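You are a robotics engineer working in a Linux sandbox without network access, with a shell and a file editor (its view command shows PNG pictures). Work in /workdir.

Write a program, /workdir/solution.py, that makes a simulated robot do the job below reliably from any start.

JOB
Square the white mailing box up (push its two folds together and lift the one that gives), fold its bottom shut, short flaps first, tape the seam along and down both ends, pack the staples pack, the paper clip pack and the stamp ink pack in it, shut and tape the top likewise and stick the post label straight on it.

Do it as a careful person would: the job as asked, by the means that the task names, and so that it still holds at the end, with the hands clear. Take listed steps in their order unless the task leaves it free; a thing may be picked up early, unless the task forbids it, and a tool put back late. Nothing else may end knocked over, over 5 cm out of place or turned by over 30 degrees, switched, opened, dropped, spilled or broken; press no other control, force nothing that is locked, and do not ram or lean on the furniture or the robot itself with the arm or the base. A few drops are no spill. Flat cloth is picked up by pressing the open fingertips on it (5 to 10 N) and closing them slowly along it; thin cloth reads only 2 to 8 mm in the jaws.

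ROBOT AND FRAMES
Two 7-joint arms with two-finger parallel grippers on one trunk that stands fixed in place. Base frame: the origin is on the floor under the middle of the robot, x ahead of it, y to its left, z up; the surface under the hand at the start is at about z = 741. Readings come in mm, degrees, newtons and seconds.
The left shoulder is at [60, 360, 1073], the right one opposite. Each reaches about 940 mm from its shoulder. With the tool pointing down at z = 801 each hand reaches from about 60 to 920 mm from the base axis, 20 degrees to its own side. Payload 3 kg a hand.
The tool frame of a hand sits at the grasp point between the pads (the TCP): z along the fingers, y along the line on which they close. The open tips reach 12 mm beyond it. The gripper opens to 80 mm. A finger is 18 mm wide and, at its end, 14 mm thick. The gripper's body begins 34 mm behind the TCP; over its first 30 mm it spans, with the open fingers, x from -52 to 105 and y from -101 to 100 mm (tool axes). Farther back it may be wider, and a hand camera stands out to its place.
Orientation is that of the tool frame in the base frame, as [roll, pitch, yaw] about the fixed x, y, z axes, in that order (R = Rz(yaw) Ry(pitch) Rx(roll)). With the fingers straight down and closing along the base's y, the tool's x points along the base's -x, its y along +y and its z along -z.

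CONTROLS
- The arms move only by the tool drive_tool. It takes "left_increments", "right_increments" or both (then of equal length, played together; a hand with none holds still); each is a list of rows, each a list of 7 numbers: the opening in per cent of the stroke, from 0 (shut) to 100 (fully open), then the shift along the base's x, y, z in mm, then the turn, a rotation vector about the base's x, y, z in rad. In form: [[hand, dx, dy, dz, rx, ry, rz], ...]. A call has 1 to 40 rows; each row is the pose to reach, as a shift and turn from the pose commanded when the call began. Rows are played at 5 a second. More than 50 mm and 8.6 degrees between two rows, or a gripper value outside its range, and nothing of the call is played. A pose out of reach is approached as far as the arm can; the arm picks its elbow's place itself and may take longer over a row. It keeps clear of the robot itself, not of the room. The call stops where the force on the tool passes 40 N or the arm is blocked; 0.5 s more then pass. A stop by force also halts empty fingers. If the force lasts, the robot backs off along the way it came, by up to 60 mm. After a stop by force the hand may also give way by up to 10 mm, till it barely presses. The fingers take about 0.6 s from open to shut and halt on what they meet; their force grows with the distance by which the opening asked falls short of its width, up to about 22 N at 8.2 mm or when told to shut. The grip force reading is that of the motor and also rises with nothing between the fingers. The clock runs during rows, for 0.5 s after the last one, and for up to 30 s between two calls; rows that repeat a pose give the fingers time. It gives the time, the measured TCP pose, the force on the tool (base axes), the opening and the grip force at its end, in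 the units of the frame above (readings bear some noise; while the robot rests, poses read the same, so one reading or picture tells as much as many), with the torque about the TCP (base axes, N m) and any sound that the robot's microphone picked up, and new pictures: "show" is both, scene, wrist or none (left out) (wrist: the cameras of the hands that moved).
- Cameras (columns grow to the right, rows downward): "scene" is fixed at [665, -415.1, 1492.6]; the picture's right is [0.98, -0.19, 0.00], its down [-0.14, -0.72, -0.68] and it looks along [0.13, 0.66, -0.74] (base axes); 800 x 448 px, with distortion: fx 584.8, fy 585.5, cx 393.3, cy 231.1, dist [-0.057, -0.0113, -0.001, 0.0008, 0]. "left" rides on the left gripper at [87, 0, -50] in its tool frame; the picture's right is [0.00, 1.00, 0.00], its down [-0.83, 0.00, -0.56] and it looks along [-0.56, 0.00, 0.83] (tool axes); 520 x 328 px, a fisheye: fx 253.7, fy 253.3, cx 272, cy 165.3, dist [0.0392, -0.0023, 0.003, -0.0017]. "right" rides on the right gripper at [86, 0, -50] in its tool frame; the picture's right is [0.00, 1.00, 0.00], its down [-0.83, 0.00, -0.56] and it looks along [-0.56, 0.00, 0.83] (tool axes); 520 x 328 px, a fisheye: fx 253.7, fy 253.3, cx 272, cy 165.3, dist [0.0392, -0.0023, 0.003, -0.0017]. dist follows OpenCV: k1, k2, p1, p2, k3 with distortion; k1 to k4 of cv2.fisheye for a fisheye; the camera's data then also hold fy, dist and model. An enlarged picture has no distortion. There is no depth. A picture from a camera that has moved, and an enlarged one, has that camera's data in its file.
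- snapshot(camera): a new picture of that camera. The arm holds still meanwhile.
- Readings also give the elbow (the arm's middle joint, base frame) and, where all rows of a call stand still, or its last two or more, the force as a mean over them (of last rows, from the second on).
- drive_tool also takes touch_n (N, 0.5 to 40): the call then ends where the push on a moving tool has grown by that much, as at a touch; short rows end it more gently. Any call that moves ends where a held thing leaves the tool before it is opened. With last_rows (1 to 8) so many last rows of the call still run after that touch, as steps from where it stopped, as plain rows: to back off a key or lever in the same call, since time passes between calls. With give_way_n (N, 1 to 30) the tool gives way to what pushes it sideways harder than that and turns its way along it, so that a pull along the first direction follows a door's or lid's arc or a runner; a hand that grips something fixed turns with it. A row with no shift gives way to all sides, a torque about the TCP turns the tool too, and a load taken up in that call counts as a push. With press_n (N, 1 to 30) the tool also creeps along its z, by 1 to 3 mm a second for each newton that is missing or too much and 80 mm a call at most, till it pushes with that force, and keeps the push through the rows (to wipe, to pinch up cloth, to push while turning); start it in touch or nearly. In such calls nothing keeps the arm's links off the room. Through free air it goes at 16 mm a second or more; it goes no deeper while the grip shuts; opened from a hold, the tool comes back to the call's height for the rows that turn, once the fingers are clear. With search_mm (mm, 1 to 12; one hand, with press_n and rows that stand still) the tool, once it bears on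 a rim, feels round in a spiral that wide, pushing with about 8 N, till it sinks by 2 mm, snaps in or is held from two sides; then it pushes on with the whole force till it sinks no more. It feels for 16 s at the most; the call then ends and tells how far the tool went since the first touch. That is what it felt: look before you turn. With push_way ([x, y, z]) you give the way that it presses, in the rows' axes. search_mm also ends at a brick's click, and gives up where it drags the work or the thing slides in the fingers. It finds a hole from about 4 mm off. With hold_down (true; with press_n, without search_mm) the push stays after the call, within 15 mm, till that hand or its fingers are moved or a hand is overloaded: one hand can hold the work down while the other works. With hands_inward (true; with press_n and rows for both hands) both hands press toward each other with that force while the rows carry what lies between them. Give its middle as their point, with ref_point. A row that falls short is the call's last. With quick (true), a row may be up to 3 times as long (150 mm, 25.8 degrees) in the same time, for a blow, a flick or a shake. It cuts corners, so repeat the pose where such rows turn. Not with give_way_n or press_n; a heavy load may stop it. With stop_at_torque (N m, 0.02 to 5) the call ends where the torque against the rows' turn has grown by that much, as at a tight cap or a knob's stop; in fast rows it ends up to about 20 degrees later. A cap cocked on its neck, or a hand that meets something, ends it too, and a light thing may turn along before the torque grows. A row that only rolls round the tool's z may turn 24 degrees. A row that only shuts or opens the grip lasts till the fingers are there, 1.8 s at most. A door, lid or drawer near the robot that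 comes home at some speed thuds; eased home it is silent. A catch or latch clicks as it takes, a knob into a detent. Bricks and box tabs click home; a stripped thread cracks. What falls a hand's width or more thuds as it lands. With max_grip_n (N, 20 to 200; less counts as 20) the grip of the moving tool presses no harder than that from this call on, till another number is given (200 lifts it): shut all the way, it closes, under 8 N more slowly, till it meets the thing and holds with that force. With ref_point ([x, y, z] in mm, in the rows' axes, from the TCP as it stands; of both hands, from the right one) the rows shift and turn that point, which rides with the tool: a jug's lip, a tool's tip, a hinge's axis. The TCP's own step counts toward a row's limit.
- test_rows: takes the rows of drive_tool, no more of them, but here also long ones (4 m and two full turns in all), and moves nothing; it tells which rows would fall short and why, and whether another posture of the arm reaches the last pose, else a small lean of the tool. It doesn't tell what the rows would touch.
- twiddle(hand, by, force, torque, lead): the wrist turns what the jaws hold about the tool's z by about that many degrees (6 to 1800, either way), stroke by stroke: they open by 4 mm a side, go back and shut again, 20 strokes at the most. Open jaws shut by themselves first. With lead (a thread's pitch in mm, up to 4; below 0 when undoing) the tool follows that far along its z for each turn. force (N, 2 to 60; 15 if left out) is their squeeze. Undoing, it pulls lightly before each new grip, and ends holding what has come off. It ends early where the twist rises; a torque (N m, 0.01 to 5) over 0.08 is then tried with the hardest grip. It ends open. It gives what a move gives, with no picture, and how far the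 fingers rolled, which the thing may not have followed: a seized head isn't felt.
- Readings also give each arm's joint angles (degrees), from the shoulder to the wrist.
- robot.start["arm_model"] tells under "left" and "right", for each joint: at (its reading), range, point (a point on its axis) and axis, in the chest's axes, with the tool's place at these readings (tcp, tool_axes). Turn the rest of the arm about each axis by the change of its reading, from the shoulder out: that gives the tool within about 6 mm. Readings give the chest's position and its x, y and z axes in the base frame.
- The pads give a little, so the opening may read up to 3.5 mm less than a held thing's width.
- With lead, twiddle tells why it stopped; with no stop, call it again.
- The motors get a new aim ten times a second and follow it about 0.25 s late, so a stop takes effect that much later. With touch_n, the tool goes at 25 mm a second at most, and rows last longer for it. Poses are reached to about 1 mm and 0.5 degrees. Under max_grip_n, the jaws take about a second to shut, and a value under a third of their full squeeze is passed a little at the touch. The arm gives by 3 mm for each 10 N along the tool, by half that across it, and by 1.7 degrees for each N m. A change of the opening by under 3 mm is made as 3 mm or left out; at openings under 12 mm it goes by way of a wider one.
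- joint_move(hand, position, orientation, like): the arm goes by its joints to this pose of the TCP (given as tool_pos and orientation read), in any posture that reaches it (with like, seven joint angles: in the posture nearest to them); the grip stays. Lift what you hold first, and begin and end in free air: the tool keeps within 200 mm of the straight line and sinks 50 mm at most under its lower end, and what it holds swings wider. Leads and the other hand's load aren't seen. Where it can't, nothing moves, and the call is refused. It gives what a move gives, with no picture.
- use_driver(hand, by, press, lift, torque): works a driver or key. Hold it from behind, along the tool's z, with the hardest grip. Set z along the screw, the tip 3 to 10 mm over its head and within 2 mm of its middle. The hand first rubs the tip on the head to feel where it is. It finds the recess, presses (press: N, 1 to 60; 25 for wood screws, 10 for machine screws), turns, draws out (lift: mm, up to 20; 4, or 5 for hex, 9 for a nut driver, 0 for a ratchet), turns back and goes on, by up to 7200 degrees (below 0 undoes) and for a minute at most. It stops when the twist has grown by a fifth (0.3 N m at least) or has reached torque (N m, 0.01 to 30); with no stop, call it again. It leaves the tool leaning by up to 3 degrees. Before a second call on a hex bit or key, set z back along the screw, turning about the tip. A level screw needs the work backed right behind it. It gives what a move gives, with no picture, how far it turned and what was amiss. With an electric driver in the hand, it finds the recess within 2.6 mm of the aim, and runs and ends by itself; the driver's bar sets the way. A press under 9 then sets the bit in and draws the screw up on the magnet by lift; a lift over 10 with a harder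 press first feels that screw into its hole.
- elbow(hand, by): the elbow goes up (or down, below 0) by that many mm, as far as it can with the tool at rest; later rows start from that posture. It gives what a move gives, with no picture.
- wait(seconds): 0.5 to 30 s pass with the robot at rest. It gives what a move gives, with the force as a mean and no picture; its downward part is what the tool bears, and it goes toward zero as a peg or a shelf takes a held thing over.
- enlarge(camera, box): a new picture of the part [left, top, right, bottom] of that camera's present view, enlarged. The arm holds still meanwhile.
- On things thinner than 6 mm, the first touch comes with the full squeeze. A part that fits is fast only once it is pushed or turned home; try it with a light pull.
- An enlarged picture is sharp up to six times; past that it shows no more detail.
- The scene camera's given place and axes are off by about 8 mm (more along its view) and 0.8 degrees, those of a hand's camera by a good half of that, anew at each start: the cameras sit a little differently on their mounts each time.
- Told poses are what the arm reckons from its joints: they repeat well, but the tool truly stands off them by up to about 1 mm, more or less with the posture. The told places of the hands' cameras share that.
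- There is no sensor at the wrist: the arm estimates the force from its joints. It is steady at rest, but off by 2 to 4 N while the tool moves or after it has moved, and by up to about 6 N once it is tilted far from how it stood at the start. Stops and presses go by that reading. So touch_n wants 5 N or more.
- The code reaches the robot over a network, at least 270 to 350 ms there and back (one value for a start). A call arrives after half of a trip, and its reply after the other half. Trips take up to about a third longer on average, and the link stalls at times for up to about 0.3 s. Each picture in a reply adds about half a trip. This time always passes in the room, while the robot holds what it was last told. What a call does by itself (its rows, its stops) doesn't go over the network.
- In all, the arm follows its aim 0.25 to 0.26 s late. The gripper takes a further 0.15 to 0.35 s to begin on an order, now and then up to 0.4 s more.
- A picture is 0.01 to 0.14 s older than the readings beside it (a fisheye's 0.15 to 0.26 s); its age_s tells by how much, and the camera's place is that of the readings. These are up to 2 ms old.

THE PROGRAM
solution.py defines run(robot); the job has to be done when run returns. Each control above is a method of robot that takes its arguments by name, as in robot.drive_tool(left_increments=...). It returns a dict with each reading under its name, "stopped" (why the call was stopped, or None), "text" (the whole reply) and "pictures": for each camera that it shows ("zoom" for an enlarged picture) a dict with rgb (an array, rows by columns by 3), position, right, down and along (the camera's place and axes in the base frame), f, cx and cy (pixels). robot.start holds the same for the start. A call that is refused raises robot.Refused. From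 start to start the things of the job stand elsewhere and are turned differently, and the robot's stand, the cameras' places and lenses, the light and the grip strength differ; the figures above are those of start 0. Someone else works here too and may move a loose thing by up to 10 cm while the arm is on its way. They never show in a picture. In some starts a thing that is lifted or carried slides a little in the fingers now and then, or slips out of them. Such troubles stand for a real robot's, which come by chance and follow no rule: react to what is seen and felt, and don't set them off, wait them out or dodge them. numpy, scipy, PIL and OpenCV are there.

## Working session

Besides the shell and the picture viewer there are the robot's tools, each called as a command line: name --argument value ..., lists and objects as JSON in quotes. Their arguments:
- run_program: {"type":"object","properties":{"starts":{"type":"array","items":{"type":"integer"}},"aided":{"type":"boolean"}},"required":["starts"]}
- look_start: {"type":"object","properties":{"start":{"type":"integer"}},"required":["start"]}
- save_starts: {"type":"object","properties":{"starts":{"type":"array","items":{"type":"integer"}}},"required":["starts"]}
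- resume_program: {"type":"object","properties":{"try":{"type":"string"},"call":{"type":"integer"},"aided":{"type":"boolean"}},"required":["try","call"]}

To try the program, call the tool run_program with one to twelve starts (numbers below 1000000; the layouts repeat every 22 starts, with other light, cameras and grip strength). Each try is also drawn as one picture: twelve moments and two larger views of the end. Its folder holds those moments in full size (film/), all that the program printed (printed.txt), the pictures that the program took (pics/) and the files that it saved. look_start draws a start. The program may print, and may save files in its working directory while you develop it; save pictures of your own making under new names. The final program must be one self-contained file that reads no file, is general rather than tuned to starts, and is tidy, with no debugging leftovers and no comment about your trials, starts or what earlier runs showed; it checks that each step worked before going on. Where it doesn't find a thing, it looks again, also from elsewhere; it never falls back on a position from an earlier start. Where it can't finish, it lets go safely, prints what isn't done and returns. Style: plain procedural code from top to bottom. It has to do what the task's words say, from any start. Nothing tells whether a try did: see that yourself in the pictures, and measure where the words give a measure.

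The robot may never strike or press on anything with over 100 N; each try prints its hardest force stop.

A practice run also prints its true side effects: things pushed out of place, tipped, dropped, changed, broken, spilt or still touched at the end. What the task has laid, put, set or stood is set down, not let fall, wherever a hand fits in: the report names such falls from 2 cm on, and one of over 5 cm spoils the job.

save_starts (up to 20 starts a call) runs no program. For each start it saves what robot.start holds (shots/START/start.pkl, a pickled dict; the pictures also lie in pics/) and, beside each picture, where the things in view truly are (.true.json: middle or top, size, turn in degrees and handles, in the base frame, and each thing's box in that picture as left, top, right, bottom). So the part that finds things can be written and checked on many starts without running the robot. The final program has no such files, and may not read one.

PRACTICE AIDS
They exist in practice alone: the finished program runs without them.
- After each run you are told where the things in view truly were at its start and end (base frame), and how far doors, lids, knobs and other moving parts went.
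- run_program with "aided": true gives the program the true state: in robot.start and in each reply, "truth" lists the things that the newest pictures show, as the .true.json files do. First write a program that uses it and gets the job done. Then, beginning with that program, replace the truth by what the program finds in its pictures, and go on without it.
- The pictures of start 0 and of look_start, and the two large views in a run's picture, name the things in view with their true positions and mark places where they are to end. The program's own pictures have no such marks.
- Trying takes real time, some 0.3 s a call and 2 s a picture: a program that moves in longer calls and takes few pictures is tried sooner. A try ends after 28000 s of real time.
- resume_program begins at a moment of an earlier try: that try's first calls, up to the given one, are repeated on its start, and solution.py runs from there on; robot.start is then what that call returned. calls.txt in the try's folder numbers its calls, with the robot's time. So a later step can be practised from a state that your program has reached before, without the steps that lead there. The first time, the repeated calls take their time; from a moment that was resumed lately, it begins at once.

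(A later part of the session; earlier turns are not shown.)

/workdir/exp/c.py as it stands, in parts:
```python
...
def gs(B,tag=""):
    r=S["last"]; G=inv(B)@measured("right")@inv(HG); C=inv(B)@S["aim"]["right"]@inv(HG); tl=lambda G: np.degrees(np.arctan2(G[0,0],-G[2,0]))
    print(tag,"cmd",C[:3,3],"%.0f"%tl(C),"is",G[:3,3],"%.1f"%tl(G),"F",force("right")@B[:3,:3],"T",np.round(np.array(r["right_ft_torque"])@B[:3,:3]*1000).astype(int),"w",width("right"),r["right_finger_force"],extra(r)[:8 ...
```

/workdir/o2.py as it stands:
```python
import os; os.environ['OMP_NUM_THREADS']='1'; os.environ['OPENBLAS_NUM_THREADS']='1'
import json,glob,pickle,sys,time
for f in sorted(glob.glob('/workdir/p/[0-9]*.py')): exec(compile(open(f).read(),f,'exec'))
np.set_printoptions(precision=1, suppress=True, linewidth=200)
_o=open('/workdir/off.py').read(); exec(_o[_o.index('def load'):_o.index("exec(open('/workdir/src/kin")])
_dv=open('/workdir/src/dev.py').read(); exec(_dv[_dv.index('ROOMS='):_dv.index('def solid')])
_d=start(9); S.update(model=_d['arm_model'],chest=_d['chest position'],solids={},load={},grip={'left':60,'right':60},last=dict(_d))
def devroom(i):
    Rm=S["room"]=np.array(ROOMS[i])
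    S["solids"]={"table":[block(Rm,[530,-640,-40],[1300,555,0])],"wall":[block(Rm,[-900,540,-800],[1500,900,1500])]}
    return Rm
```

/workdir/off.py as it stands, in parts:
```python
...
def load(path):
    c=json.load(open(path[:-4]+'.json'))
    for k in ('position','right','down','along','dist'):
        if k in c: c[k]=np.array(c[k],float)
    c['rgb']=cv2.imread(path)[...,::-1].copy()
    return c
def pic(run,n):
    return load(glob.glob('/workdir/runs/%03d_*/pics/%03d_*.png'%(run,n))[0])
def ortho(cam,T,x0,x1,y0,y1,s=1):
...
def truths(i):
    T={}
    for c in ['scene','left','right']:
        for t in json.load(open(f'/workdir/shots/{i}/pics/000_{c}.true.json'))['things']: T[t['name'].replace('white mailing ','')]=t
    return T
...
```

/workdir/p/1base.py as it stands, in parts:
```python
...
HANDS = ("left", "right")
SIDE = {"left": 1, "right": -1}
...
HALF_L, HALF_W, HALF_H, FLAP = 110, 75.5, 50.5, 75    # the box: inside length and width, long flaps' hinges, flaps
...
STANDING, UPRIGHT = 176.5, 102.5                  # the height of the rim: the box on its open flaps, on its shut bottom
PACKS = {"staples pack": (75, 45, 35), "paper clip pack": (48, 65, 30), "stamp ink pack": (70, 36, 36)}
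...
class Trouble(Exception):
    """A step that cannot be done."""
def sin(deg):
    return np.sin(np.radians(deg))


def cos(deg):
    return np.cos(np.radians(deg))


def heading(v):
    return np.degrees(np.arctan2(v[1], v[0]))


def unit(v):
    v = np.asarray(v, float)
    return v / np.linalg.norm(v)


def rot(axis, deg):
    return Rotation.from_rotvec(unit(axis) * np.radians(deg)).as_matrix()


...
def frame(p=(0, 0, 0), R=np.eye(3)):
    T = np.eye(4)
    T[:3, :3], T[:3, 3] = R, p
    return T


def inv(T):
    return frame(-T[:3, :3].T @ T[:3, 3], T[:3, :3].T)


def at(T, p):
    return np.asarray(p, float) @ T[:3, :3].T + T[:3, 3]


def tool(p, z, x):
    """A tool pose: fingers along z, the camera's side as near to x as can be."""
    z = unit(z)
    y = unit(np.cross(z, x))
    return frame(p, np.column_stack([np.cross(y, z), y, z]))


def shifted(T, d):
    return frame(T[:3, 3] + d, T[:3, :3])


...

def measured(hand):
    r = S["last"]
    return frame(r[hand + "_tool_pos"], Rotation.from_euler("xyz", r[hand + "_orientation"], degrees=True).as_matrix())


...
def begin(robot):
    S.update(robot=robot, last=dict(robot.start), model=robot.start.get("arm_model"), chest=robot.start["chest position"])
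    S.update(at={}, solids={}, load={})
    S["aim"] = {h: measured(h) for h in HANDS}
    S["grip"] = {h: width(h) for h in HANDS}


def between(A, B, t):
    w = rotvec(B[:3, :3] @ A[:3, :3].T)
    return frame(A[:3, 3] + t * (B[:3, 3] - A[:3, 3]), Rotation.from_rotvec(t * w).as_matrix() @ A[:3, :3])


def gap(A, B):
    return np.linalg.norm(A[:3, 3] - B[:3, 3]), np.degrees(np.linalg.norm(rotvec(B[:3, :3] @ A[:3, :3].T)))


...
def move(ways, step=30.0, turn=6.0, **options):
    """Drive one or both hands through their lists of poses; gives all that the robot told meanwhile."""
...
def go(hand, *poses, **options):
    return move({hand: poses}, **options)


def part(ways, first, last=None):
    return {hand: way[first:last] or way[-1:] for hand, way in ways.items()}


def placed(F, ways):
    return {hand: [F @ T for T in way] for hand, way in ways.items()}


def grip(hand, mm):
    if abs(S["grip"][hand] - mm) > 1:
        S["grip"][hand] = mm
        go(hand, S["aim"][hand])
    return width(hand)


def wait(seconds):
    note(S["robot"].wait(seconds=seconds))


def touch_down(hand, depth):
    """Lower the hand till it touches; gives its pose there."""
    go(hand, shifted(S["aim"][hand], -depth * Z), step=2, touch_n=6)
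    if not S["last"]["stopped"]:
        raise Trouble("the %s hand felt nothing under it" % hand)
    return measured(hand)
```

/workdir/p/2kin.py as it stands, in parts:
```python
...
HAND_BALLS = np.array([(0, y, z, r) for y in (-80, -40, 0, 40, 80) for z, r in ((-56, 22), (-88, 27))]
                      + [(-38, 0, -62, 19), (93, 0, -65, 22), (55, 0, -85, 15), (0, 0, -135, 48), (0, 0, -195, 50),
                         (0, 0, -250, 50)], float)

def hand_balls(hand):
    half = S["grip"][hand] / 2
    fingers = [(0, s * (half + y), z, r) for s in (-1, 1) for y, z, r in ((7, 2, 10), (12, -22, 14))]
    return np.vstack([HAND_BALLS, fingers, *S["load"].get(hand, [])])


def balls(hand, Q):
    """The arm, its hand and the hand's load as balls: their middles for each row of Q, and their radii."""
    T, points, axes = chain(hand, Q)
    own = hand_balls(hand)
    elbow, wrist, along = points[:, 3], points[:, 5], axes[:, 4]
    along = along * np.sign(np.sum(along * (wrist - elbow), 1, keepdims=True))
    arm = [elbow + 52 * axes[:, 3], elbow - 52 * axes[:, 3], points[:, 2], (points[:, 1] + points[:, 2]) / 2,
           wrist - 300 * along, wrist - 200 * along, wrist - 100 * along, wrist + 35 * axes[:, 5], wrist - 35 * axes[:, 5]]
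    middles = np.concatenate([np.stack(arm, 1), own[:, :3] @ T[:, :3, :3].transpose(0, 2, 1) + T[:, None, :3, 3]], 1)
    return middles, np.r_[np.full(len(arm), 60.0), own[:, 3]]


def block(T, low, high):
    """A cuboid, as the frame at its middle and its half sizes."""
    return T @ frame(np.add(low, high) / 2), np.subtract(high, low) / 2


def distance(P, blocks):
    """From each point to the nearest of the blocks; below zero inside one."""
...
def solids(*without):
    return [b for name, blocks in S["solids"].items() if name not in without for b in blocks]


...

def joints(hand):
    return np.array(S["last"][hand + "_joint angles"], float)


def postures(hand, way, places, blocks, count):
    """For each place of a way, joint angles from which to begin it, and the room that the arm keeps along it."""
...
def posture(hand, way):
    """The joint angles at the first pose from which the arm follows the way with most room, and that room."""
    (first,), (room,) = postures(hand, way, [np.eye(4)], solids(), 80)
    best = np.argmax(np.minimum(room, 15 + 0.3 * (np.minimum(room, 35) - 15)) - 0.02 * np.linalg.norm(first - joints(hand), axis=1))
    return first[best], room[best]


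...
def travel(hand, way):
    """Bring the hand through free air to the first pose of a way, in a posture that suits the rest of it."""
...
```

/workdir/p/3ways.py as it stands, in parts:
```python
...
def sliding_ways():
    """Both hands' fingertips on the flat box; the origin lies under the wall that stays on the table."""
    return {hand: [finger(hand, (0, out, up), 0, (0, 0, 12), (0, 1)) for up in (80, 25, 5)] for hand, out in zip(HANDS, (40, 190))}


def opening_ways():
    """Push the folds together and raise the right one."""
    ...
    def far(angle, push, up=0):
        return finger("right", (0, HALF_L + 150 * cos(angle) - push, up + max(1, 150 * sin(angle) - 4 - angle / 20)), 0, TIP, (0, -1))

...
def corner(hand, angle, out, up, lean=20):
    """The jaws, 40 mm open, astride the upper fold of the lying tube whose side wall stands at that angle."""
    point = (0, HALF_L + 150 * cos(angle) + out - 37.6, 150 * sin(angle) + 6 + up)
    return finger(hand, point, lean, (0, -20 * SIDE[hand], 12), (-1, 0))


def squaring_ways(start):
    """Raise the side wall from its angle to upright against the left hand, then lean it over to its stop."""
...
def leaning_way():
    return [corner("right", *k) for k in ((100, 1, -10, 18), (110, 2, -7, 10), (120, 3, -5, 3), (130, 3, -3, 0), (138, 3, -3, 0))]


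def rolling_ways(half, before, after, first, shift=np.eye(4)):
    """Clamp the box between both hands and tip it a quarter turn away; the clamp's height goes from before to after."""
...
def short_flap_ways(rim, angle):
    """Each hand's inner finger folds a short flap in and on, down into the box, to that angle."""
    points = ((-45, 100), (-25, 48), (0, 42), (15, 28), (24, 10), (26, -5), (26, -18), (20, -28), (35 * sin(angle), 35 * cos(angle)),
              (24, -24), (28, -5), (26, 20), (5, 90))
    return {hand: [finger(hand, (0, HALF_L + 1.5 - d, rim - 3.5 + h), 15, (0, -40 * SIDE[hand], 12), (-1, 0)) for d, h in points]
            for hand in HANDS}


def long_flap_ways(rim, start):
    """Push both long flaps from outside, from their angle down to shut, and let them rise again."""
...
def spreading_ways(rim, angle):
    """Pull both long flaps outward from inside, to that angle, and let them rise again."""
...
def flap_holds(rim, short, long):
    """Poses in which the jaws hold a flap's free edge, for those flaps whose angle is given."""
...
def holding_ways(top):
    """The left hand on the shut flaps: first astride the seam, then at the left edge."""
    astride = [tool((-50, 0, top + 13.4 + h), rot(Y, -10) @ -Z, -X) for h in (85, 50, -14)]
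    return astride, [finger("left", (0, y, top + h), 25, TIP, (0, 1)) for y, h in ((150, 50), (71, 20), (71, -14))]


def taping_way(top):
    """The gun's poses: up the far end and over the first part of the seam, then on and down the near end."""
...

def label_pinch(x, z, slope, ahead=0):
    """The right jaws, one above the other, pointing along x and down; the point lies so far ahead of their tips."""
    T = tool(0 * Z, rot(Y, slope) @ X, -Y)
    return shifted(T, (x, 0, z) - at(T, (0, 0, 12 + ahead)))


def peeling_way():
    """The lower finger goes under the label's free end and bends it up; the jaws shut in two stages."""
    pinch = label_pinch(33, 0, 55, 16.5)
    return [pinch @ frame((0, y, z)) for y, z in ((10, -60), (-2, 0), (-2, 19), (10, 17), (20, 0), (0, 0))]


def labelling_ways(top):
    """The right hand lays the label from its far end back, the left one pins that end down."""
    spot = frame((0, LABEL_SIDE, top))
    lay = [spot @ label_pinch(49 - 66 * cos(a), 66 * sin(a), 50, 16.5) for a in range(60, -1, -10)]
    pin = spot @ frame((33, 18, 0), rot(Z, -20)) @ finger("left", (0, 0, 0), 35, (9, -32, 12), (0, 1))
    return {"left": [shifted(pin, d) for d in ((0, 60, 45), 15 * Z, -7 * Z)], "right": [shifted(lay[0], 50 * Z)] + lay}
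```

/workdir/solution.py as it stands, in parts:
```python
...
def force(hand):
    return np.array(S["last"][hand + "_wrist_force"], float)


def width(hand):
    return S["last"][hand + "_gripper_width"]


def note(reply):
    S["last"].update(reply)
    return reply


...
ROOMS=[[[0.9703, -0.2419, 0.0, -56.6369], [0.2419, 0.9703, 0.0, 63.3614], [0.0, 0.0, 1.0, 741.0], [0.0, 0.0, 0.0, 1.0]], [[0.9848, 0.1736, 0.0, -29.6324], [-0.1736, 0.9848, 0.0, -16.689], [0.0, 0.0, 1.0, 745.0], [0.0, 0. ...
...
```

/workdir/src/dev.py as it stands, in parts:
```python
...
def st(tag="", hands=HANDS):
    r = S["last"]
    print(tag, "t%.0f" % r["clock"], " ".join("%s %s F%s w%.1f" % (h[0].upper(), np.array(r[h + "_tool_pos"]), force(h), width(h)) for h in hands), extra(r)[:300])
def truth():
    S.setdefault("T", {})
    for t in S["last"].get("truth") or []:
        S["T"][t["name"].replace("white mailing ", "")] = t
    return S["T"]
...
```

```bash
cd /workdir && python3 - <<'E'
s=open('/workdir/p/3ways.py').read()
s=s.replace("frame((0, y, z)) for y, z in ((10, -60), (-2, 0), (-2, 19), (10, 17), (20, 0), (0, 0))]","frame((0, -up, deep)) for up, deep in ((20, -70), (4, -10), (4, 14), (20, 8), (20, 0), (0, 0))]")
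s=s.replace('''def label_pinch(''','''def pack_hold(name, more=0):
    """The left hand on a pack, from the middle of its foot; it may lean more than it will in the box."""
    place, off, lean = STOWAGE[name]
    return tool((off, 0, PACKS[name][2] - 4), rot(Y, -lean - more) @ -Z, X)


def stowing_way(name, more=0):
    """Down into the box with a pack, till its lowest edge stands."""
    (x, z), off, lean = STOWAGE[name]
    T = frame(R=rot(Y, more)) @ pack_hold(name, more)
    T = shifted(T, (x - PACKS[name][2] / 2 * sin(more), 0, z + PACKS[name][0] / 2 * sin(more)))
    return [shifted(T, up * Z) for up in (195 - z, 108 - z, 12, 0)]


def label_pinch(''')
open('/workdir/p/3ways.py','w').write(s)
s=open('/workdir/p/1base.py').read()
s=s.replace("S = {} ",'''STOWAGE = {"staples pack": ((-21.5, 3), 28, 20), "paper clip pack": ((45.5, 3), -13, 26), "stamp ink pack": ((-10, 38), 18, 20)}
S = {} ''')
s=s.replace('''def measured(hand):''','''def facing(F, turn=0):
    """The frame turned by that much about the vertical, and by half a turn more if x would point at the robot."""
    F = F @ frame(R=rot(Z, turn))
    return F @ frame(R=rot(Z, 180 * (F[:2, 0] @ F[:2, 3] < 0)))


def measured(hand):''')
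open('/workdir/p/1base.py','w').write(s)
s=open('/workdir/p/2kin.py').read()
s=s.replace('''def hand_balls(hand):
    half = S["grip"][hand] / 2
    fingers = [(0, s * (half + y), z, r) for s in (-1, 1) for y, z, r in ((7, 2, 10), (12, -22, 14))]
    return np.vstack([HAND_BALLS, fingers, *S["load"].get(hand, [])])
''','''def hand_balls(opening):
    return np.vstack([HAND_BALLS, [(0, s * (opening / 2 + y), z, r) for s in (-1, 1) for y, z, r in ((7, 2, 10), (12, -22, 14))]])
''').replace("own = hand_balls(hand)",'own = np.vstack([hand_balls(S["grip"][hand]), *S["load"].get(hand, [])])')
s=s.replace('''def joints(hand):''','''def hand_clearance(way, opening, places, blocks):
    """For each place of a way, how near the hand comes to the blocks."""
    own = hand_balls(opening)
    P = np.array([at(T, own[:, :3]) for T in way])
    return (distance(np.array([at(F, P) for F in places]), blocks) - own[:, 3]).min((1, 2))


def joints(hand):''')
open('/workdir/p/2kin.py','w').write(s)
E
cat > p/4shape.py <<'E'


STANCES = {"lying": frame((0, 0, HALF_W + 3), np.column_stack([Y, Z, X])), "standing": frame((0, 0, STANDING - HALF_H)),
           "on end": frame((0, 0, HALF_L + 3), rot(Y, -90)), "upright": frame((0, 0, UPRIGHT - HALF_H))}
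GUN_HOLD = tool((-182, 33, 0), -Z, -X)            # the gun's frame: at the roller, x from the handle, y toward the roll
GUN_BALLS = np.array([(0, 0, 0, 32), (-40, 15, 0, 38), (-106, 60, 0, 60), (-230, 33, 0, 20), (-280, 33, 0, 20)], float)


def box_blocks(stance, shear, upper, lower):
    """Walls and flaps; the flaps' angles, inward from open, go round the box from a long one on."""
    lean = 2 * HALF_W * np.array([-cos(shear), sin(shear), 0])
    A, B = np.array([(-HALF_L, -HALF_W, 0), (HALF_L, -HALF_W, 0)])
    corners, blocks = [A, B, B + lean, A + lean, A], []
    for i in range(4):
        wall = STANCES[stance] @ frame((corners[i] + corners[i + 1]) / 2, rot(Z, heading(corners[i + 1] - corners[i])))
        half, hinge = (HALF_W, HALF_H - 3.5) if i % 2 else (HALF_L, HALF_H)
        blocks.append(block(wall, (-half, -3, -hinge), (half, 0, hinge)))
        for up, angle in ((1, -upper[i]), (-1, 180 + lower)):
            blocks.append(block(wall @ frame((0, -1.5, up * hinge), rot(X, angle)), (3 - half, -1.5, 0), (half - 3, 1.5, FLAP)))
    return blocks


def shape(name, form=None):
    """A thing's blocks in its own frame."""
    if name == "box":
        return box_blocks(**form or S["form"])
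    if name in PACKS:
        return [block(np.eye(4), np.multiply(PACKS[name], (-.5, -.5, 0)), np.multiply(PACKS[name], (.5, .5, 1)))]
    corners = {"tape gun": [((-295, 22, -15), (-165, 44, 15)), ((-160, 6, -29), (-52, 114, 29)), ((-60, -12, -29), (12, 45, 29))],
               "label": [((24, -60, -75), (142, 60, 0)), ((0, -30, 0), (100, 30, 0.2))],
               "board": [((-85, -95, 0), (85, 95, 8))],
               "table": [((0, -1200, -40), (800, 0, 0))],
               "room": [((-1500, -15, -800), (900, 400, 1500)), ((425, -1200, 0), (800, 0, 60)), ((440, -770, 0), (800, -340, 260))]}
    return [block(np.eye(4), *c) for c in corners[name]]


def put(name, F):
    """Take note of where a thing is."""
    S["at"][name] = F
    S["solids"][name] = [(F @ T, half) for T, half in shape(name)]


def reform(F=None, short=None, long=None, **form):
    """Take note of what has been done to the box."""
    S["form"].update(form)
    S["form"]["upper"] = [old if new is None else new for old, new in zip(S["form"]["upper"], (long, short) * 2)]
    put("box", S["at"]["box"] if F is None else F)
E
cat > p/7job.py <<'E'


def view(point, azimuth, far=380, slope=56):
    """The pose from which a hand's camera looks at a point, that steeply down and from that far."""
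    R = rot(Z, azimuth) @ rot(Y, slope - 56) @ tool(0 * Z, -Z, -X)[:3, :3]
    return frame(point - R @ (far * unit((-.56, 0, .83)) + (87, 0, -50)), R)


def park(hand):
    travel(hand, [tool((470, 330 * SIDE[hand], S["at"]["table"][2, 3] + 300), -Z, -X)])


def look_at_box():
    """Find the box and its flaps with both hands' cameras."""
    middle = at(S["at"]["box"], np.mean([T[:3, 3] for T, half in shape("box")], 0))
    for hand in sorted(HANDS, key=lambda h: np.linalg.norm(S["aim"][h][:2, 3] - middle[:2])):
        grip(hand, 80)
        travel(hand, [view(middle, heading(middle) - 62 * SIDE[hand], 400, 52)])
    if not locate("box", HANDS):
        raise Trouble("the box is not as it should be")


def look_at(name, hand):
    middle = np.mean([T[:3, 3] for T, half in S["solids"][name]], 0)
    grip(hand, 80)
    travel(hand, [view(middle, heading(middle - 360 * SIDE[hand] * Y), 300)])
    if not locate(name, [hand]):
        raise Trouble("the %s was not found" % name)


def approach(name, ways, openings, base=lambda F: F):
    """Bring the hands to the beginning of their ways at a thing, and see that it is still there; gives the ways."""
    for attempt in range(3):
        before = base(S["at"][name])
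        for hand in sorted(ways, key=lambda h: np.linalg.norm(S["aim"][h][:2, 3] - before[:2, 3])):
            grip(hand, openings[hand] if isinstance(openings, dict) else openings)
            travel(hand, placed(before, ways)[hand])
        if still_there(name, list(ways)):
            return placed(base(S["at"][name]), ways)
        look_at_box() if name == "box" else look_at(name, hand)
    raise Trouble("the %s does not stay in its place" % name)


def best_place(ways, turns, radius, near, depths=(80, 100, 120, 140), more=(), free=None):
    """The place on the table, facing away from the robot by one of the turns, where the hands best do these ways."""
    table = S["at"]["table"]
    ahead = at(inv(table), (640, 0, 0))[1]
    spots = [at(table, (x, ahead + y, 0)) for x in depths for y in range(-150, 301, 30)]
    places = np.array([frame(p, rot(Z, heading(p) + turn)) for p in spots for turn in turns] + list(more))
    things = solids("box", "table")
    clear = np.min([hand_clearance(way, opening, places, things) for hand, way, opening in ways], 0)
    clear = np.minimum(clear, [free(F) for F in places] if free else distance(places[:, :3, 3], things) - radius)
    depth = at(inv(table), places[:, :3, 3])[:, 0]
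    worth = 2 * np.minimum(clear, 8) + 0.3 * np.minimum(clear, 25) + 0.1 * np.minimum(depth, 115)
    worth += [4 * (max(gap(F, near)) < 1) - gap(F, near)[0] / 100 for F in places]
    room = np.full(len(places), 25.0)
    likely = np.argsort(np.abs(places[:, 1, 3]) / 20 + places[:, 0, 3] / 20 - worth)[:90]
    for hand, way, opening in ways:
        room[likely] = np.minimum(room[likely], postures(hand, way[::2] + way[-1:], places[likely], solids("box"), 14)[1].max(1))
        likely = likely[np.argsort(-(worth + room)[likely], kind="stable")[:max(25, len(likely) * 3 // 4)]]
    print("place", at(inv(table), places[likely[0]][:3, 3]), heading(places[likely[0]][:3, 0]).round(), "room %.0f clear %.0f" % (room[likely[0]], clear[likely[0]]))  # DEV
    return places[likely[0]]


def both(ways, opening, F=np.eye(4)):
    return [(hand, way, opening) for hand, way in placed(F, ways).items()]


def slide_flat_box():
    """Slide the flat box to where both hands have room at its folds."""
    start, things = S["at"]["box"], solids("box", "table")
    rim = [(x, y, 10) for x in np.linspace(-126, 126, 9) for y in np.linspace(-261, 110, 13) if abs(x) > 125 or abs(y + 75) > 180]
    was = distance(at(start, rim), things).min()

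    def free(F):
        on_way = distance([at(between(start, F, t), rim) for t in np.linspace(0.2, 1, 5)], things).min(1)
        return on_way[-1] + 3 * min(0, on_way.min() - min(was - 1, 5))

    work = [("right", leaning_way(), 40)] + both(squaring_ways(27), 40) + both(opening_ways(), 50)
    work += both(rolling_ways(113, 95, 125.5, -45), 60)
    goal = best_place(work, (-20, -10, 0, 10), 0, start, (85, 105, 125, 150), [start], free)
    if max(gap(start, goal)) > 1:
        ways = approach("box", sliding_ways(), 60)
        start = S["at"]["box"]
        move(part(ways, 1, 2))
        holds = {hand: [inv(start) @ shifted(touch_down(hand, 30), -3 * Z)] for hand in HANDS}
        move(placed(start, holds), step=2)
        move({hand: [between(start, goal, t) @ holds[hand][0] for t in np.linspace(0, 1, 6)] for hand in HANDS}, step=12, turn=3)
        move({hand: [shifted(S["aim"][hand], 70 * Z)] for hand in HANDS}, step=15)
        put("box", goal)
        look_at_box()


def square_box():
    if S["form"]["shear"] < 15:
        slide_flat_box()
        ways = approach("box", opening_ways(), 50)
        move({hand: [shifted(ways[hand][1], 18 * Z)] for hand in HANDS})
        felt = [touch_down(hand, 30)[2, 3] - 12 - S["at"]["table"][2, 3] for hand in HANDS]
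        print("felt", felt)  # DEV
        ways = {hand: [shifted(T, up * Z) for T in ways[hand]] for hand, up in zip(HANDS, felt)}
        move(part(ways, 1, 11), step=5)
        move(part(ways, 11), step=12)
        reform(shear=27)
        look_at_box()
    ways = approach("box", squaring_ways(S["form"]["shear"]), {"left": 50, "right": 40})
    move(part(ways, 1, 2), step=20)
    move({"left": ways["left"][2:-2], "right": ways["right"][2:]}, step=6)
    go("left", *ways["left"][-2:])
    F = S["at"]["box"]
    go("right", *[F @ T for T in leaning_way()], step=6)
    wait(3)
    go("right", *[F @ corner("right", *k, 0) for k in ((130, 3, -1), (120, 3, 0), (110, 3, 1), (100, 3, 3), (95, 3, 40))], step=6)
    reform(shear=90)
    look_at_box()


def roll(half, before, after, first, base, goal):
    """Tip the box a quarter turn away from the robot between both hands, carrying the clamp's foot to the goal."""
    approach("box", rolling_ways(half, before, after, first, inv(base(S["at"]["box"])) @ goal), 60, base)
    F = base(S["at"]["box"])
    ways = placed(F, rolling_ways(half, before, after, first, inv(F) @ goal))
    move(part(ways, 1, 2), step=20)
    move(part(ways, 2, 3), step=5)
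    move(part(ways, 3, -2), step=15)
    move(part(ways, -2, -1), step=5)
    move(part(ways, -1))


def turn_box(goal, holds):
    """Pinch a flap and drag the box round to the goal, which may be met either way round."""
    def way(start, hold, end):
        poses = [between(start, end, t) @ hold for t in np.linspace(0, 1, 10)]
        return [poses[0] @ frame(-55 * Z)] + poses + [poses[-1] @ frame(-55 * Z)]

    start = S["at"]["box"]
    ends = [end for end in (goal, goal @ frame(R=rot(Z, 180))) if gap(start, end)[1] < 135]
    choices = [(hand, hold, end) for hand in HANDS for hold in holds for end in ends]
    rooms = [min(30, postures(hand, way(start, hold, end), [np.eye(4)], solids("box"), 20)[1].max()) - gap(start, end)[1] / 10
             for hand, hold, end in choices]
    hand, hold, end = choices[np.argmax(rooms)]
    print("turn", hand, np.array(rooms))  # DEV
    park(HANDS[hand == "left"])
    approach("box", {hand: [inv(start) @ T for T in way(start, hold, end)]}, 40)
    poses = way(S["at"]["box"], hold, end)
    go(hand, *poses[:2], step=15)
    if grip(hand, 0) < 0.8:
        raise Trouble("the jaws missed the flap")
    go(hand, *poses[2:-1], step=15, turn=5)
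    grip(hand, 40)
    go(hand, poses[-1])
    put("box", end)
    look_at_box()


def taping_place(top):
    first, second, cut, away = taping_way(top)
    work = [("right", [T @ GUN_HOLD for T in first + second + cut], 22), ("left", holding_ways(top)[0], 60)]
    if top > STANDING:
        work += both(long_flap_ways(STANDING, 0), 70) + both(rolling_ways(78.5, 126, 114, -45), 60)
        work += both(rolling_ways(78.5, 114, 75, -60), 60)
    else:
        work += both(long_flap_ways(UPRIGHT, -65), 70) + both(labelling_ways(top), 50)
    return best_place(work, (-20, -10, 0, 10), 135, S["at"]["box"])


def stand_box_up():
    work = both(short_flap_ways(STANDING, 155), 80) + both(rolling_ways(113, 95, 125.5, -45), 60, frame(18 * X))
    goal = best_place(work, (-20, -10, 0, 10), 135, S["at"]["box"])
    middle = frame(-HALF_W * cos(S["form"]["shear"]) * Y)
    roll(113, 95, 125.5, -45, lambda F: F @ middle, goal @ frame(18 * X))
    reform(goal @ frame(R=rot(Z, 90)), stance="standing", shear=90)
    look_at_box()


def fold_short_flaps(rim):
    ways = approach("box", short_flap_ways(rim, 155), 80, lambda F: facing(F, 90))
    move(part(ways, 1, 2), step=15)
    move(part(ways, 2, -4), step=6)
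    wait(12)
    move(part(ways, -4, -1), step=8)
    move(part(ways, -1))
    reform(short=92)
    look_at_box()


def fold_long_flaps(rim):
    ways = approach("box", long_flap_ways(rim, min(S["form"]["upper"][::2])), 70, facing)
    move(part(ways, 1, 2), step=15)
    move(part(ways, 2, -4), step=6)
    wait(30)
    move(part(ways, -4), step=10)
    reform(long=50)
    look_at_box()


def tape_seam(top):
    """Fetch the gun, tape the seam while the left hand holds the flaps down, and put the gun back."""
    look_at("tape gun", "right")
    above, on = approach("tape gun", {"right": [shifted(GUN_HOLD, 100 * Z), GUN_HOLD]}, 60)["right"]
    go("right", above, on, step=20)
    if abs(grip("right", 0) - 22) > 3:
        raise Trouble("the jaws missed the gun's handle")
    del S["solids"]["tape gun"]
    S["load"]["right"] = np.c_[at(inv(GUN_HOLD), GUN_BALLS[:, :3]), GUN_BALLS[:, 3]]
    go("right", shifted(on, 150 * Z), step=20)

    astride, aside = holding_ways(top)
    astride = approach("box", {"left": astride}, 60, facing)["left"]
    go("left", astride[1], step=15)
    go("left", astride[2], step=6)
    reform(long=90)
    F = facing(S["at"]["box"])
    first, second, cut, away = ([F @ T @ GUN_HOLD for T in way] for way in taping_way(top))
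    travel("right", first + second + cut)
    pictures(["right"])  # DEV
    go("right", *first[1:3], step=15)
    heard = go("right", first[3], step=3)
    gs(F)  # DEV
    heard += go("right", *first[4:], step=6)
    gs(F)  # DEV
    go("left", shifted(astride[2], 40 * Z), step=8)
    grip("left", 80)
    go("left", F @ aside[0], F @ aside[1])
    go("left", F @ aside[2], step=5)
    for T in second:
        heard += go("right", T, step=6, turn=3)
        gs(F)  # DEV
    for T in cut:
        told = go("right", T, turn=2)
        gs(F)  # DEV
        if "snap" in told:
            break
    go("right", *away, step=10)
    go("left", F @ aside[1], F @ aside[0], step=10)

    travel("right", [above, on])
    go("right", shifted(on, 20 * Z), step=20)
    go("right", on, step=5)
    grip("right", 60)
    del S["load"]["right"]
    go("right", above)
    put("tape gun", S["at"]["tape gun"])
    look_at_box()


def turn_box_over(goal):
    roll(78.5, 126, 114, -45, facing, goal @ frame(23 * X))
    reform(goal @ frame(23 * X), 0, 0, stance="on end", lower=90)
    look_at_box()
    roll(78.5, 114, 75, -60, lambda F: F @ frame(-23 * X), goal)
    reform(goal, stance="upright")
    look_at_box()


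def spread_long_flaps():
    ways = approach("box", spreading_ways(UPRIGHT, 108), 70, facing)
    move(part(ways, 1, 2), step=15)
    move(part(ways, 2, 9), step=8)
    wait(7)
    move(part(ways, 9), step=10)
    reform(long=-65)
    look_at_box()


def stow(name):
    look_at(name, "left")
    F = S["at"][name]
    holds = [(frame(R=rot(Z, turn)) @ pack_hold(name, more), more) for more in (0, 5, 10, 15) for turn in (0, 180)]
    rooms = [min(10, posture("left", [shifted(F @ hold, 50 * Z), F @ hold])[1]) - more / 2 for hold, more in holds]
    hold, more = holds[np.argmax(rooms)]
    print("hold", np.array(rooms))  # DEV
    size = PACKS[name][1]
    above, on = approach(name, {"left": [hold @ frame(-70 * Z), hold]}, min(80, size + 24))["left"]
    go("left", above, on, step=15)
    if abs(grip("left", size - 5) - size + 1) > 3:
        raise Trouble("the jaws missed the " + name)
    st(name, ["left"])  # DEV
    del S["solids"][name]
    S["load"]["left"] = [(*at(inv(hold), 17 * Z), 42)]
    go("left", shifted(on, 15 * Z), shifted(above, 20 * Z), step=15)
    way = approach("box", {"left": stowing_way(name, more)}, size - 5, lambda F: facing(F, 90))["left"]
    go("left", way[1], step=20)
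    pictures(["left"])  # DEV
    go("left", way[2], step=12)
    go("left", way[3], step=4)
    st("down", ["left"])  # DEV
    grip("left", min(80, size + 14))
    del S["load"]["left"]
    go("left", shifted(way[3], 30 * Z), step=8)
    go("left", way[0])
    pictures(["left"])  # DEV
    print(name, at(inv(facing(S["at"]["box"], 90)), truth()[name]["centre"]), truth()[name]["tilt"])  # DEV


def stick_label(top):
    park("left")
    look_at("label", "right")
    way = approach("label", {"right": peeling_way()}, 80)["right"]
    go("right", *way[:2], step=15)
    go("right", *way[2:5], step=5)
    grip("right", 40)
    go("right", way[5], step=5)
    pictures(["right"])  # DEV
    grip("right", 0)
    go("right", *[S["at"]["label"] @ frame(d) @ peeling_way()[-1] for d in ((-6, 0, 18), (-16, 0, 48), (-36, 0, 108))], step=8)
    pictures(["right"])  # DEV
    S["load"]["right"] = [(0, 0, 55, 45)]
    ways = approach("box", {"right": labelling_ways(top)["right"]}, 0, facing)
    go("right", *ways["right"], step=5)
    del S["load"]["right"]
    pin = placed(facing(S["at"]["box"]), labelling_ways(top))["left"]
    grip("left", 50)
    travel("left", pin)
    go("left", *pin[1:], step=6)
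    grip("right", 10)
    go("right", S["aim"]["right"] @ frame(-35 * Z), step=2)
    go("right", shifted(S["aim"]["right"], 60 * Z))
    go("left", pin[1], pin[0], step=10)
    look_at_box()


def do_job():
    survey()
    square_box()
    stand_box_up()
    fold_short_flaps(STANDING)
    place = taping_place(STANDING + 1.5)
    turn_box(place, flap_holds(STANDING, None, 0))
    fold_long_flaps(STANDING)
    tape_seam(STANDING + 1.5)
    turn_box_over(place)
    spread_long_flaps()
    work = [("left", stowing_way(name), 70) for name in PACKS] + both(short_flap_ways(UPRIGHT, 155), 80)
    turn_box(best_place(work, (-35, -25, -15), 135, S["at"]["box"]) @ frame(R=rot(Z, 90)), flap_holds(UPRIGHT, 0, None))
    park("right")
    for name in PACKS:
        stow(name)
    look_at_box()
    fold_short_flaps(UPRIGHT)
    turn_box(taping_place(UPRIGHT + 1.5), flap_holds(UPRIGHT, None, np.mean(S["form"]["upper"][::2])))
    fold_long_flaps(UPRIGHT)
    tape_seam(UPRIGHT + 1.5)
    stick_label(UPRIGHT + 1.5)


def run(robot):
    begin(robot)
    try:
        do_job()
    except Trouble as trouble:
        print("Not done:", trouble)
        raise  # DEV
E
grep -n "^def extra" -A2 src/dev.py | cut -c1-500; grep -n "^def angles" -A1 src/dev.py | cut -c1-400; tail -c 1500 runs/050*/printed.txt; python3 -c "
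import pickle
d=pickle.load(open('shots/9/start.pkl','rb')); print({k:(v if k!='rgb' else v.shape) for k,v in d['pictures']['left'].items()}); print(d.keys())"
```

```text
7:def extra(reply):
8-    return " | ".join(l for l in reply["text"].split("\n") if not l.startswith(KEYS) and "joints allow" not in l and "so far" not in l).replace("the force on the tool changed by as much as was asked; the commanded pose now lies on the row's line, as far along as the tool got","touch")
9-def st(tag="", hands=HANDS):
23:def angles():
24-    return " ".join("%s=%g" % ("".join(w[:2] if w in ("back","bottom") else w[0] for w in t["name"].split()[3:]), t["now"]) for t in sorted(S["last"].get("truth") or [], key=lambda t: t["name"].split()[4:]+t["name"].split()) if "now" in t)
travel right [ -52.    54.8   56.9  108.4 -142.4   29.8   15.4] room 14
shut [0.3 0.6 0.3] [-4.7  0.9 -1.5] 0.2 [53.   0.2  9.7] -92.0 0 [814.0, 834.0] 
up [0.3 0.5 0. ] [-1.5 -0.8 -0.6] 0.2 [ 8.  -0.4 93.7] -92.0 43 [875.0, 941.0] 
travel right [-23.   43.9  73.5 104.8 -89.6  57.9  -3.6] room 46
down [ 0.2  0.9 -0.1] [-0.1  0.5  2.6] 0.2 [ 7.  0. 13.] -89.0 2 [917.0, 943.0] 
25 0 60 [-0.4]
25 -20 52 [13.6]
25 -40 40 [20.9]
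35 0 60 [11.7]
35 -20 51 [29.8]
35 -40 34 [28.6]
42 0 58 [16.4]
42 -20 51 [35.9]
42 -40 29 [35.7]
travel left [  -4.    39.8   24.2   82.2   21.8   65.2 -104.7] room 36
press [-0.1  0.4 15.5] [-0.7  0.3  3.2] 0.2 [ 7.  0. 13.] -89.0 0 [917.0, 943.0] 
open [-0.1  0.6 16.2] [-1.1 -0.7  0.2] 10.2 [ 5.  0. 11.] -89.0 0 [917.0, 939.0] 
4 [ 0.2  0.4 15.9] [-1.8  0.4 -0.6] 10.2 [ 5.  0. 11.] -89.0 0 [917.0, 939.0] 
8 [-0.1  0.1 16.7] [-0.5 -0.3  0. ] 10.2 [ 5.  0. 11.] -89.0 0 [917.0, 940.0] 
12 [-0.1  0.2 15.7] [-0.6 -0.7  0.1] 10.2 [ 5.  0. 11.] -89.0 0 [917.0, 939.0] 
20 [ 0.   0.  15.8] [-0.8 -0.6  0.4] 10.2 [2. 0. 1.] -89.0 0 [917.0, 918.0] 
35 [ 0.1  0.1 15.7] [-1.6 -0.6 -0.7] 10.2 [2. 0. 1.] -89.0 0 [917.0, 918.0] 
{'position': array([ 452.3,  263.6, 1135.2]), 'right': array([-1.e-03,  1.e+00, -3.e-04]), 'down': array([0.8273, 0.001 , 0.5618]), 'along': array([ 5.618e-01,  3.000e-04, -8.273e-01]), 'f': 253.7, 'cx': 272.0, 'cy': 165.3, 'fy': 253.3, 'dist': array([ 0.0392, -0.0023,  0.003 , -0.0017]), 'model': 'fisheye', 'age_s': 0.222, 'rgb': (328, 520, 3)}
dict_keys(['stopped', 'text', 'clock', 'left_tool_pos', 'left_orientation', 'left_wrist_force', 'left_ft_torque', 'left_gripper_width', 'left_finger_force', 'left_joint angles', 'left_elbow', 'right_tool_pos', 'right_orientation', 'right_wrist_force', 'right_ft_torque', 'right_gripper_width', 'right_finger_force', 'right_joint angles', 'right_elbow', 'chest position', 'chest axes', 'pictures', 'arm_model'])
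```

```bash
cd /workdir && python3 - <<'E'
s=open('/workdir/p/7job.py').read()
s=s[:s.index("def do_job")]+'''def turn_for_taping(rim):
    turn_box(taping_place(rim + 1.5), flap_holds(rim, None, np.mean(S["form"]["upper"][::2])))


def turn_for_packing():
    work = [("left", stowing_way(name), 70) for name in PACKS] + both(short_flap_ways(UPRIGHT, 155), 80)
    turn_box(best_place(work, (-35, -25, -15), 135, S["at"]["box"]) @ frame(R=rot(Z, 90)), flap_holds(UPRIGHT, 0, None))
    park("right")


STEPS = [("look round", survey), ("square the box", square_box), ("stand it bottom up", stand_box_up),
         ("fold the bottom's short flaps", fold_short_flaps, STANDING), ("turn it for taping", turn_for_taping, STANDING),
         ("fold the bottom's long flaps", fold_long_flaps, STANDING), ("tape the bottom", tape_seam, STANDING + 1.5),
         ("turn it over", turn_box_over), ("spread the top's long flaps", spread_long_flaps),
         ("turn it for packing", turn_for_packing), *[("pack the " + name, stow, name) for name in PACKS],
         ("fold the top's short flaps", fold_short_flaps, UPRIGHT), ("turn it back for taping", turn_for_taping, UPRIGHT),
         ("fold the top's long flaps", fold_long_flaps, UPRIGHT), ("tape the top", tape_seam, UPRIGHT + 1.5),
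         ("stick the label on", stick_label, UPRIGHT + 1.5)]


def run(robot):
    begin(robot)
    for i, (words, step, *arguments) in enumerate(STEPS):
        if dev_skip(i, words):  # DEV
            continue  # DEV
        try:
            step(*arguments)
        except Trouble as trouble:
            print("Stopped:", trouble)
            print("Not done:", "; ".join(step[0] for step in STEPS[i:]))
            dev_fail()  # DEV
            return
'''
s=s.replace("def turn_box_over(goal):\n","def turn_box_over():\n    goal = facing(S[\"at\"][\"box\"])\n")
open('/workdir/p/7job.py','w').write(s)
E
cat > p/dev.py <<'E'


# ---- DEV ----
import pickle, base64, zlib, traceback, time
np.set_printoptions(precision=1, suppress=True, linewidth=200)
D = {"calls": 0, "T": {}, "n": 0, "t0": time.time()}
def extra(reply):
    return " | ".join(l for l in reply["text"].split("\n") if not l.startswith(("clock", "left_", "right_", "chest")) and "joints allow" not in l and "so far" not in l)
def st(tag="", hands=HANDS):
    r = S["last"]
    print(tag, " ".join("%s %s F%s w%.1f" % (h[0].upper(), np.array(r[h + "_tool_pos"]), force(h), width(h)) for h in hands), extra(r)[:200])
def gs(B):
    G = inv(B) @ measured("right") @ inv(GUN_HOLD); C = inv(B) @ S["aim"]["right"] @ inv(GUN_HOLD)
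    print(" gun cmd", C[:3, 3], "is", G[:3, 3], "F", force("right") @ B[:3, :3], "FL", force("left") @ B[:3, :3], "w", width("right"), extra(S["last"])[:50])
def truth():
    return D["T"]
def take_truth(r):
    for t in r.get("truth") or []:
        D["T"][t["name"].replace("white mailing ", "")] = dict(t, call=D["calls"])
def fresh():
    return {k: t for k, t in D["T"].items() if t["call"] >= D.get("moved", 0)}
def angles():
    return " ".join("%s=%.0f" % ("".join(w[:2] if w in ("back", "bottom") else w[0] for w in k.split()[1:]), t["now"]) for k, t in sorted(fresh().items(), key=lambda k: k[0].split()[2:] + k[0].split()) if "now" in t and abs(t["now"]) > 2.5)
class Logged:
    def __init__(s, robot): s.robot = robot
    def __getattr__(s, k):
        f = getattr(s.robot, k)
        if k in ("start", "Refused"): return f
        def call(**a):
            D["calls"] += 1
            if k not in ("snapshot", "enlarge"): D["moved"] = D["calls"]
            r = f(**a); take_truth(r)
            x = extra(r)
            if k in ("drive_tool", "joint_move") and (r["stopped"] and "touch_n" not in a or "heard" in x and x.replace("rip", "").replace("heard:", "").strip(" ,|")): print("  !", D["calls"], k, x[:220])
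            return r
        return call
_begin = begin
def begin(robot):
    _begin(Logged(robot)); take_truth(robot.start)
    if RESUME:
        s, d = pickle.loads(zlib.decompress(base64.b64decode(RESUME))); S.update(s); D.update(d, t0=time.time())
def dev_skip(i, words):
    if i < D.get("step", 0) or i > LAST: return True
    D["step"] = i
    print("==", i, words, "call", D["calls"], "clock %.0f real %.0f cpu %.0f" % (S["last"]["clock"], time.time() - D["t0"], time.process_time()))
    pickle.dump(({k: v for k, v in S.items() if k not in ("robot", "last")}, D), open("state%d.pkl" % i, "wb"))
def dev_fail():
    print("".join(traceback.format_exc().splitlines(True)[1:-2:1])[-900:]); st("at call %d" % D["calls"]); pictures(["left", "right", "scene"]); print(angles())
def true_pose(name):
    T = fresh(); zt = D["zt"]
    if name == "box":
        if "box" not in T: return None
        b = T["box"]; c = np.array(b["centre"]); stance = S["form"]["stance"]
        if stance == "lying": return frame([*c[:2], zt], rot(Z, b["yaw"] + 90))
        n = rot(Z, b["yaw"]) @ Y if stance != "on end" else S["at"]["box"][:3, 1]
        if stance == "on end":
            ax = [np.array(t["axis"]) for k, t in T.items() if k.endswith("wall") and "axis" in t]
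            if ax: n = np.cross(Z, ax[0])
        ref = np.array(T["box back wall"]["centre"]) if "box back wall" in T else S["at"]["box"][:3, 3]
        n = unit(n) * np.sign(n @ (ref - c))
        m = (c + T["box back wall"]["centre"]) / 2 if "box back wall" in T else c + 77 * n
        F = frame([*m[:2], zt], rot(Z, heading(n) + 90))
        return F @ frame(R=rot(Z, 180 * (F[:3, 0] @ S["at"]["box"][:3, 0] < 0)))
    key = {"tape gun": "red tape gun", "label": "post label", "board": "order board"}.get(name, name)
    if key not in T: return None
    t = T[key]; c = t["centre"]
    if name == "tape gun": return frame([*c[:2], zt + 29], rot(Z, t["yaw"])) @ frame((141.5, -50.5, 0))
    if name == "label": return frame([*c[:2], zt + 75], rot(Z, t["yaw"] + 90)) @ frame((-50, 0, 0))
    if name == "board": return frame([*c[:2], zt], rot(Z, t["yaw"] + 90))
    return frame([*c[:2], t["foot_top_z"][0] + 0.3], rot(Z, t["yaw"] + 90 * (name == "paper clip pack")))
def true_form():
    T = fresh(); form = dict(S["form"], upper=list(S["form"]["upper"]))
    if form["stance"] == "lying":
        for k, s in (("box left wall", 1), ("box right wall", 1), ("box back wall", -1)):
            if k in T: form["shear"] = 90 + s * (T[k]["now"] - 90)
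    elif form["stance"] != "on end":
        F = true_pose("box")
        for k, t in T.items():
            if k.endswith("bottom flap" if form["stance"] == "standing" else "top flap") and F is not None:
                form["upper"][int(round(heading(at(inv(F), t["pivot"])) / 90) + 1) % 4] = t["now"]
    return form
def record(kind, name, pics, **more):
    D["n"] += 1
    P = [dict(p, rgb=cv2.imencode(".png", p["rgb"])[1]) for p in pics]
    P = [{k: v for k, v in p.items() if not (isinstance(v, np.ndarray) and v.size > 1e4 and k != "rgb") and k != "maps"} for p in P]
    pickle.dump(dict(kind=kind, name=name, pics=P, S={k: v for k, v in S.items() if k not in ("robot", "last")}, last={k: v for k, v in S["last"].items() if k not in ("pictures", "truth")},
                     T=fresh(), pose=true_pose(name) if name and "zt" in D else None, form=true_form() if "form" in S and "zt" in D else None, step=D.get("step"), call=D["calls"], zt=D.get("zt"), **more), open("rec%03d.pkl" % D["n"], "wb"))
E
cat > p/devtruth.py <<'E'
def pictures(cameras):
    return [dict(note(S["robot"].snapshot(camera=c))["pictures"][c], name=c) for c in cameras]
def locate(name, hands, kind="locate"):
    record(kind, name, pictures([*hands, "scene"]))
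    F = true_pose(name)
    if F is None: print("  no truth for", name); return True
    print("  %s %s off %s %.1f" % (kind, name, at(inv(S["at"][name]), F[:3, 3])[:2], heading((inv(S["at"][name]) @ F)[:3, 0])), angles() if name == "box" and kind == "locate" else "")
    if name == "box": S["form"] = true_form()
    put(name, F)
    return True
def still_there(name, hands):
    F = S["at"][name]; locate(name, hands, "check")
    return gap(F, S["at"][name])[0] < 12
def survey():
    i = np.argmin([np.linalg.norm(np.array(b) - D["T"]["box"]["centre"][:2]) for b in BOXES])
    zt = D["zt"] = D["T"]["box"]["foot_top_z"][0] + 0.2
    Rm = np.array(ROOMS[i]); Rm[2, 3] = zt
    record("start", None, [dict(p, name=c) for c, p in S["robot"].start["pictures"].items()])
    S["form"] = dict(stance="lying", shear=2, upper=[0, 0, 0, 0], lower=0)
    for name in ("table", "room"): put(name, Rm @ frame((530, 555, 0)))
    put("board", Rm @ frame((844, 259, 0)))
    put("box", true_pose("box"))
    pics = []
    middle = at(S["at"]["box"], -75 * Y)
    for hand in HANDS: park(hand)
    for hand in HANDS:
        pics += pictures([hand])
        for azimuth, far, slope in ((-75, 330, 62), (-15, 270, 70), (30, 330, 62)):
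            travel(hand, [view(middle + rot(Z, azimuth * SIDE[hand]) @ X * 10, heading(middle) + azimuth * SIDE[hand], far, slope)])
            pics += pictures([hand])
        park(hand)
    record("calib", "box", pics + pictures(["scene"]), all=dict(D["T"]))
    D["moved"] = 0
    for name in ("tape gun", "label", *PACKS): put(name, true_pose(name))
E
cat > b.py <<'E'
# usage: b.py [final|truth|see] [last=N] [run step]
import sys,glob,re,pickle,base64,zlib,py_compile,os
a=sys.argv[1:]; mode=a.pop(0); last=99
if a and a[0].startswith('last='): last=int(a.pop(0)[5:])
s="".join(open(f).read() for f in sorted(glob.glob('/workdir/p/[0-9]*.py')) if mode!='truth' or os.path.basename(f)[0] not in '56')
if mode=='final': s="".join(l for l in s.splitlines(True) if not l.rstrip().endswith('# DEV'))
else:
    res=None
    if a:
        d=glob.glob('/workdir/runs/%03d_*'%int(a[0]))[0]; raw=open(d+'/state%s.pkl'%a[1],'rb').read(); res=base64.b64encode(zlib.compress(raw))
        print("resume",os.path.basename(d),"call",pickle.loads(raw)[1]["calls"])
    dev=open('/workdir/p/dev.py').read()+"RESUME=%r\nLAST=%d\n"%(res,last)
    if mode=='truth':
        exec(open('/workdir/o2.py').read().replace("[0-9]*","[12]*"))
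        dev+="ROOMS=%r\nBOXES=%r\n"%(ROOMS,[truths(i)["box"]["centre"][:2] for i in range(22)])+open('/workdir/p/devtruth.py').read()
    k=s.index("STEPS = ["); s=s[:k]+dev+"\n\n"+s[k:]
open('/workdir/solution.py','w').write(s); py_compile.compile('/workdir/solution.py',doraise=True)
E
sed -i 's/for f in sorted(glob.glob(.\/workdir\/p\/\[0-9\]\*.py.)): exec(compile(open(f).read(),f,.exec.))/for f in sorted(glob.glob("\/workdir\/p\/[0-9]*.py")): exec(compile(open(f).read().split("STEPS = [")[0],f,"exec"))/' o2.py
python3 b.py truth
```

```text
Traceback (most recent call last):
  File "/workdir/b.py", line 15, in <module>
    dev+="ROOMS=%r\nBOXES=%r\n"%(ROOMS,[truths(i)["box"]["centre"][:2] for i in range(22)])+open('/workdir/p/devtruth.py').read()
                                        ~~~~~~~~~^^^^^^^
KeyError: 'box'
```

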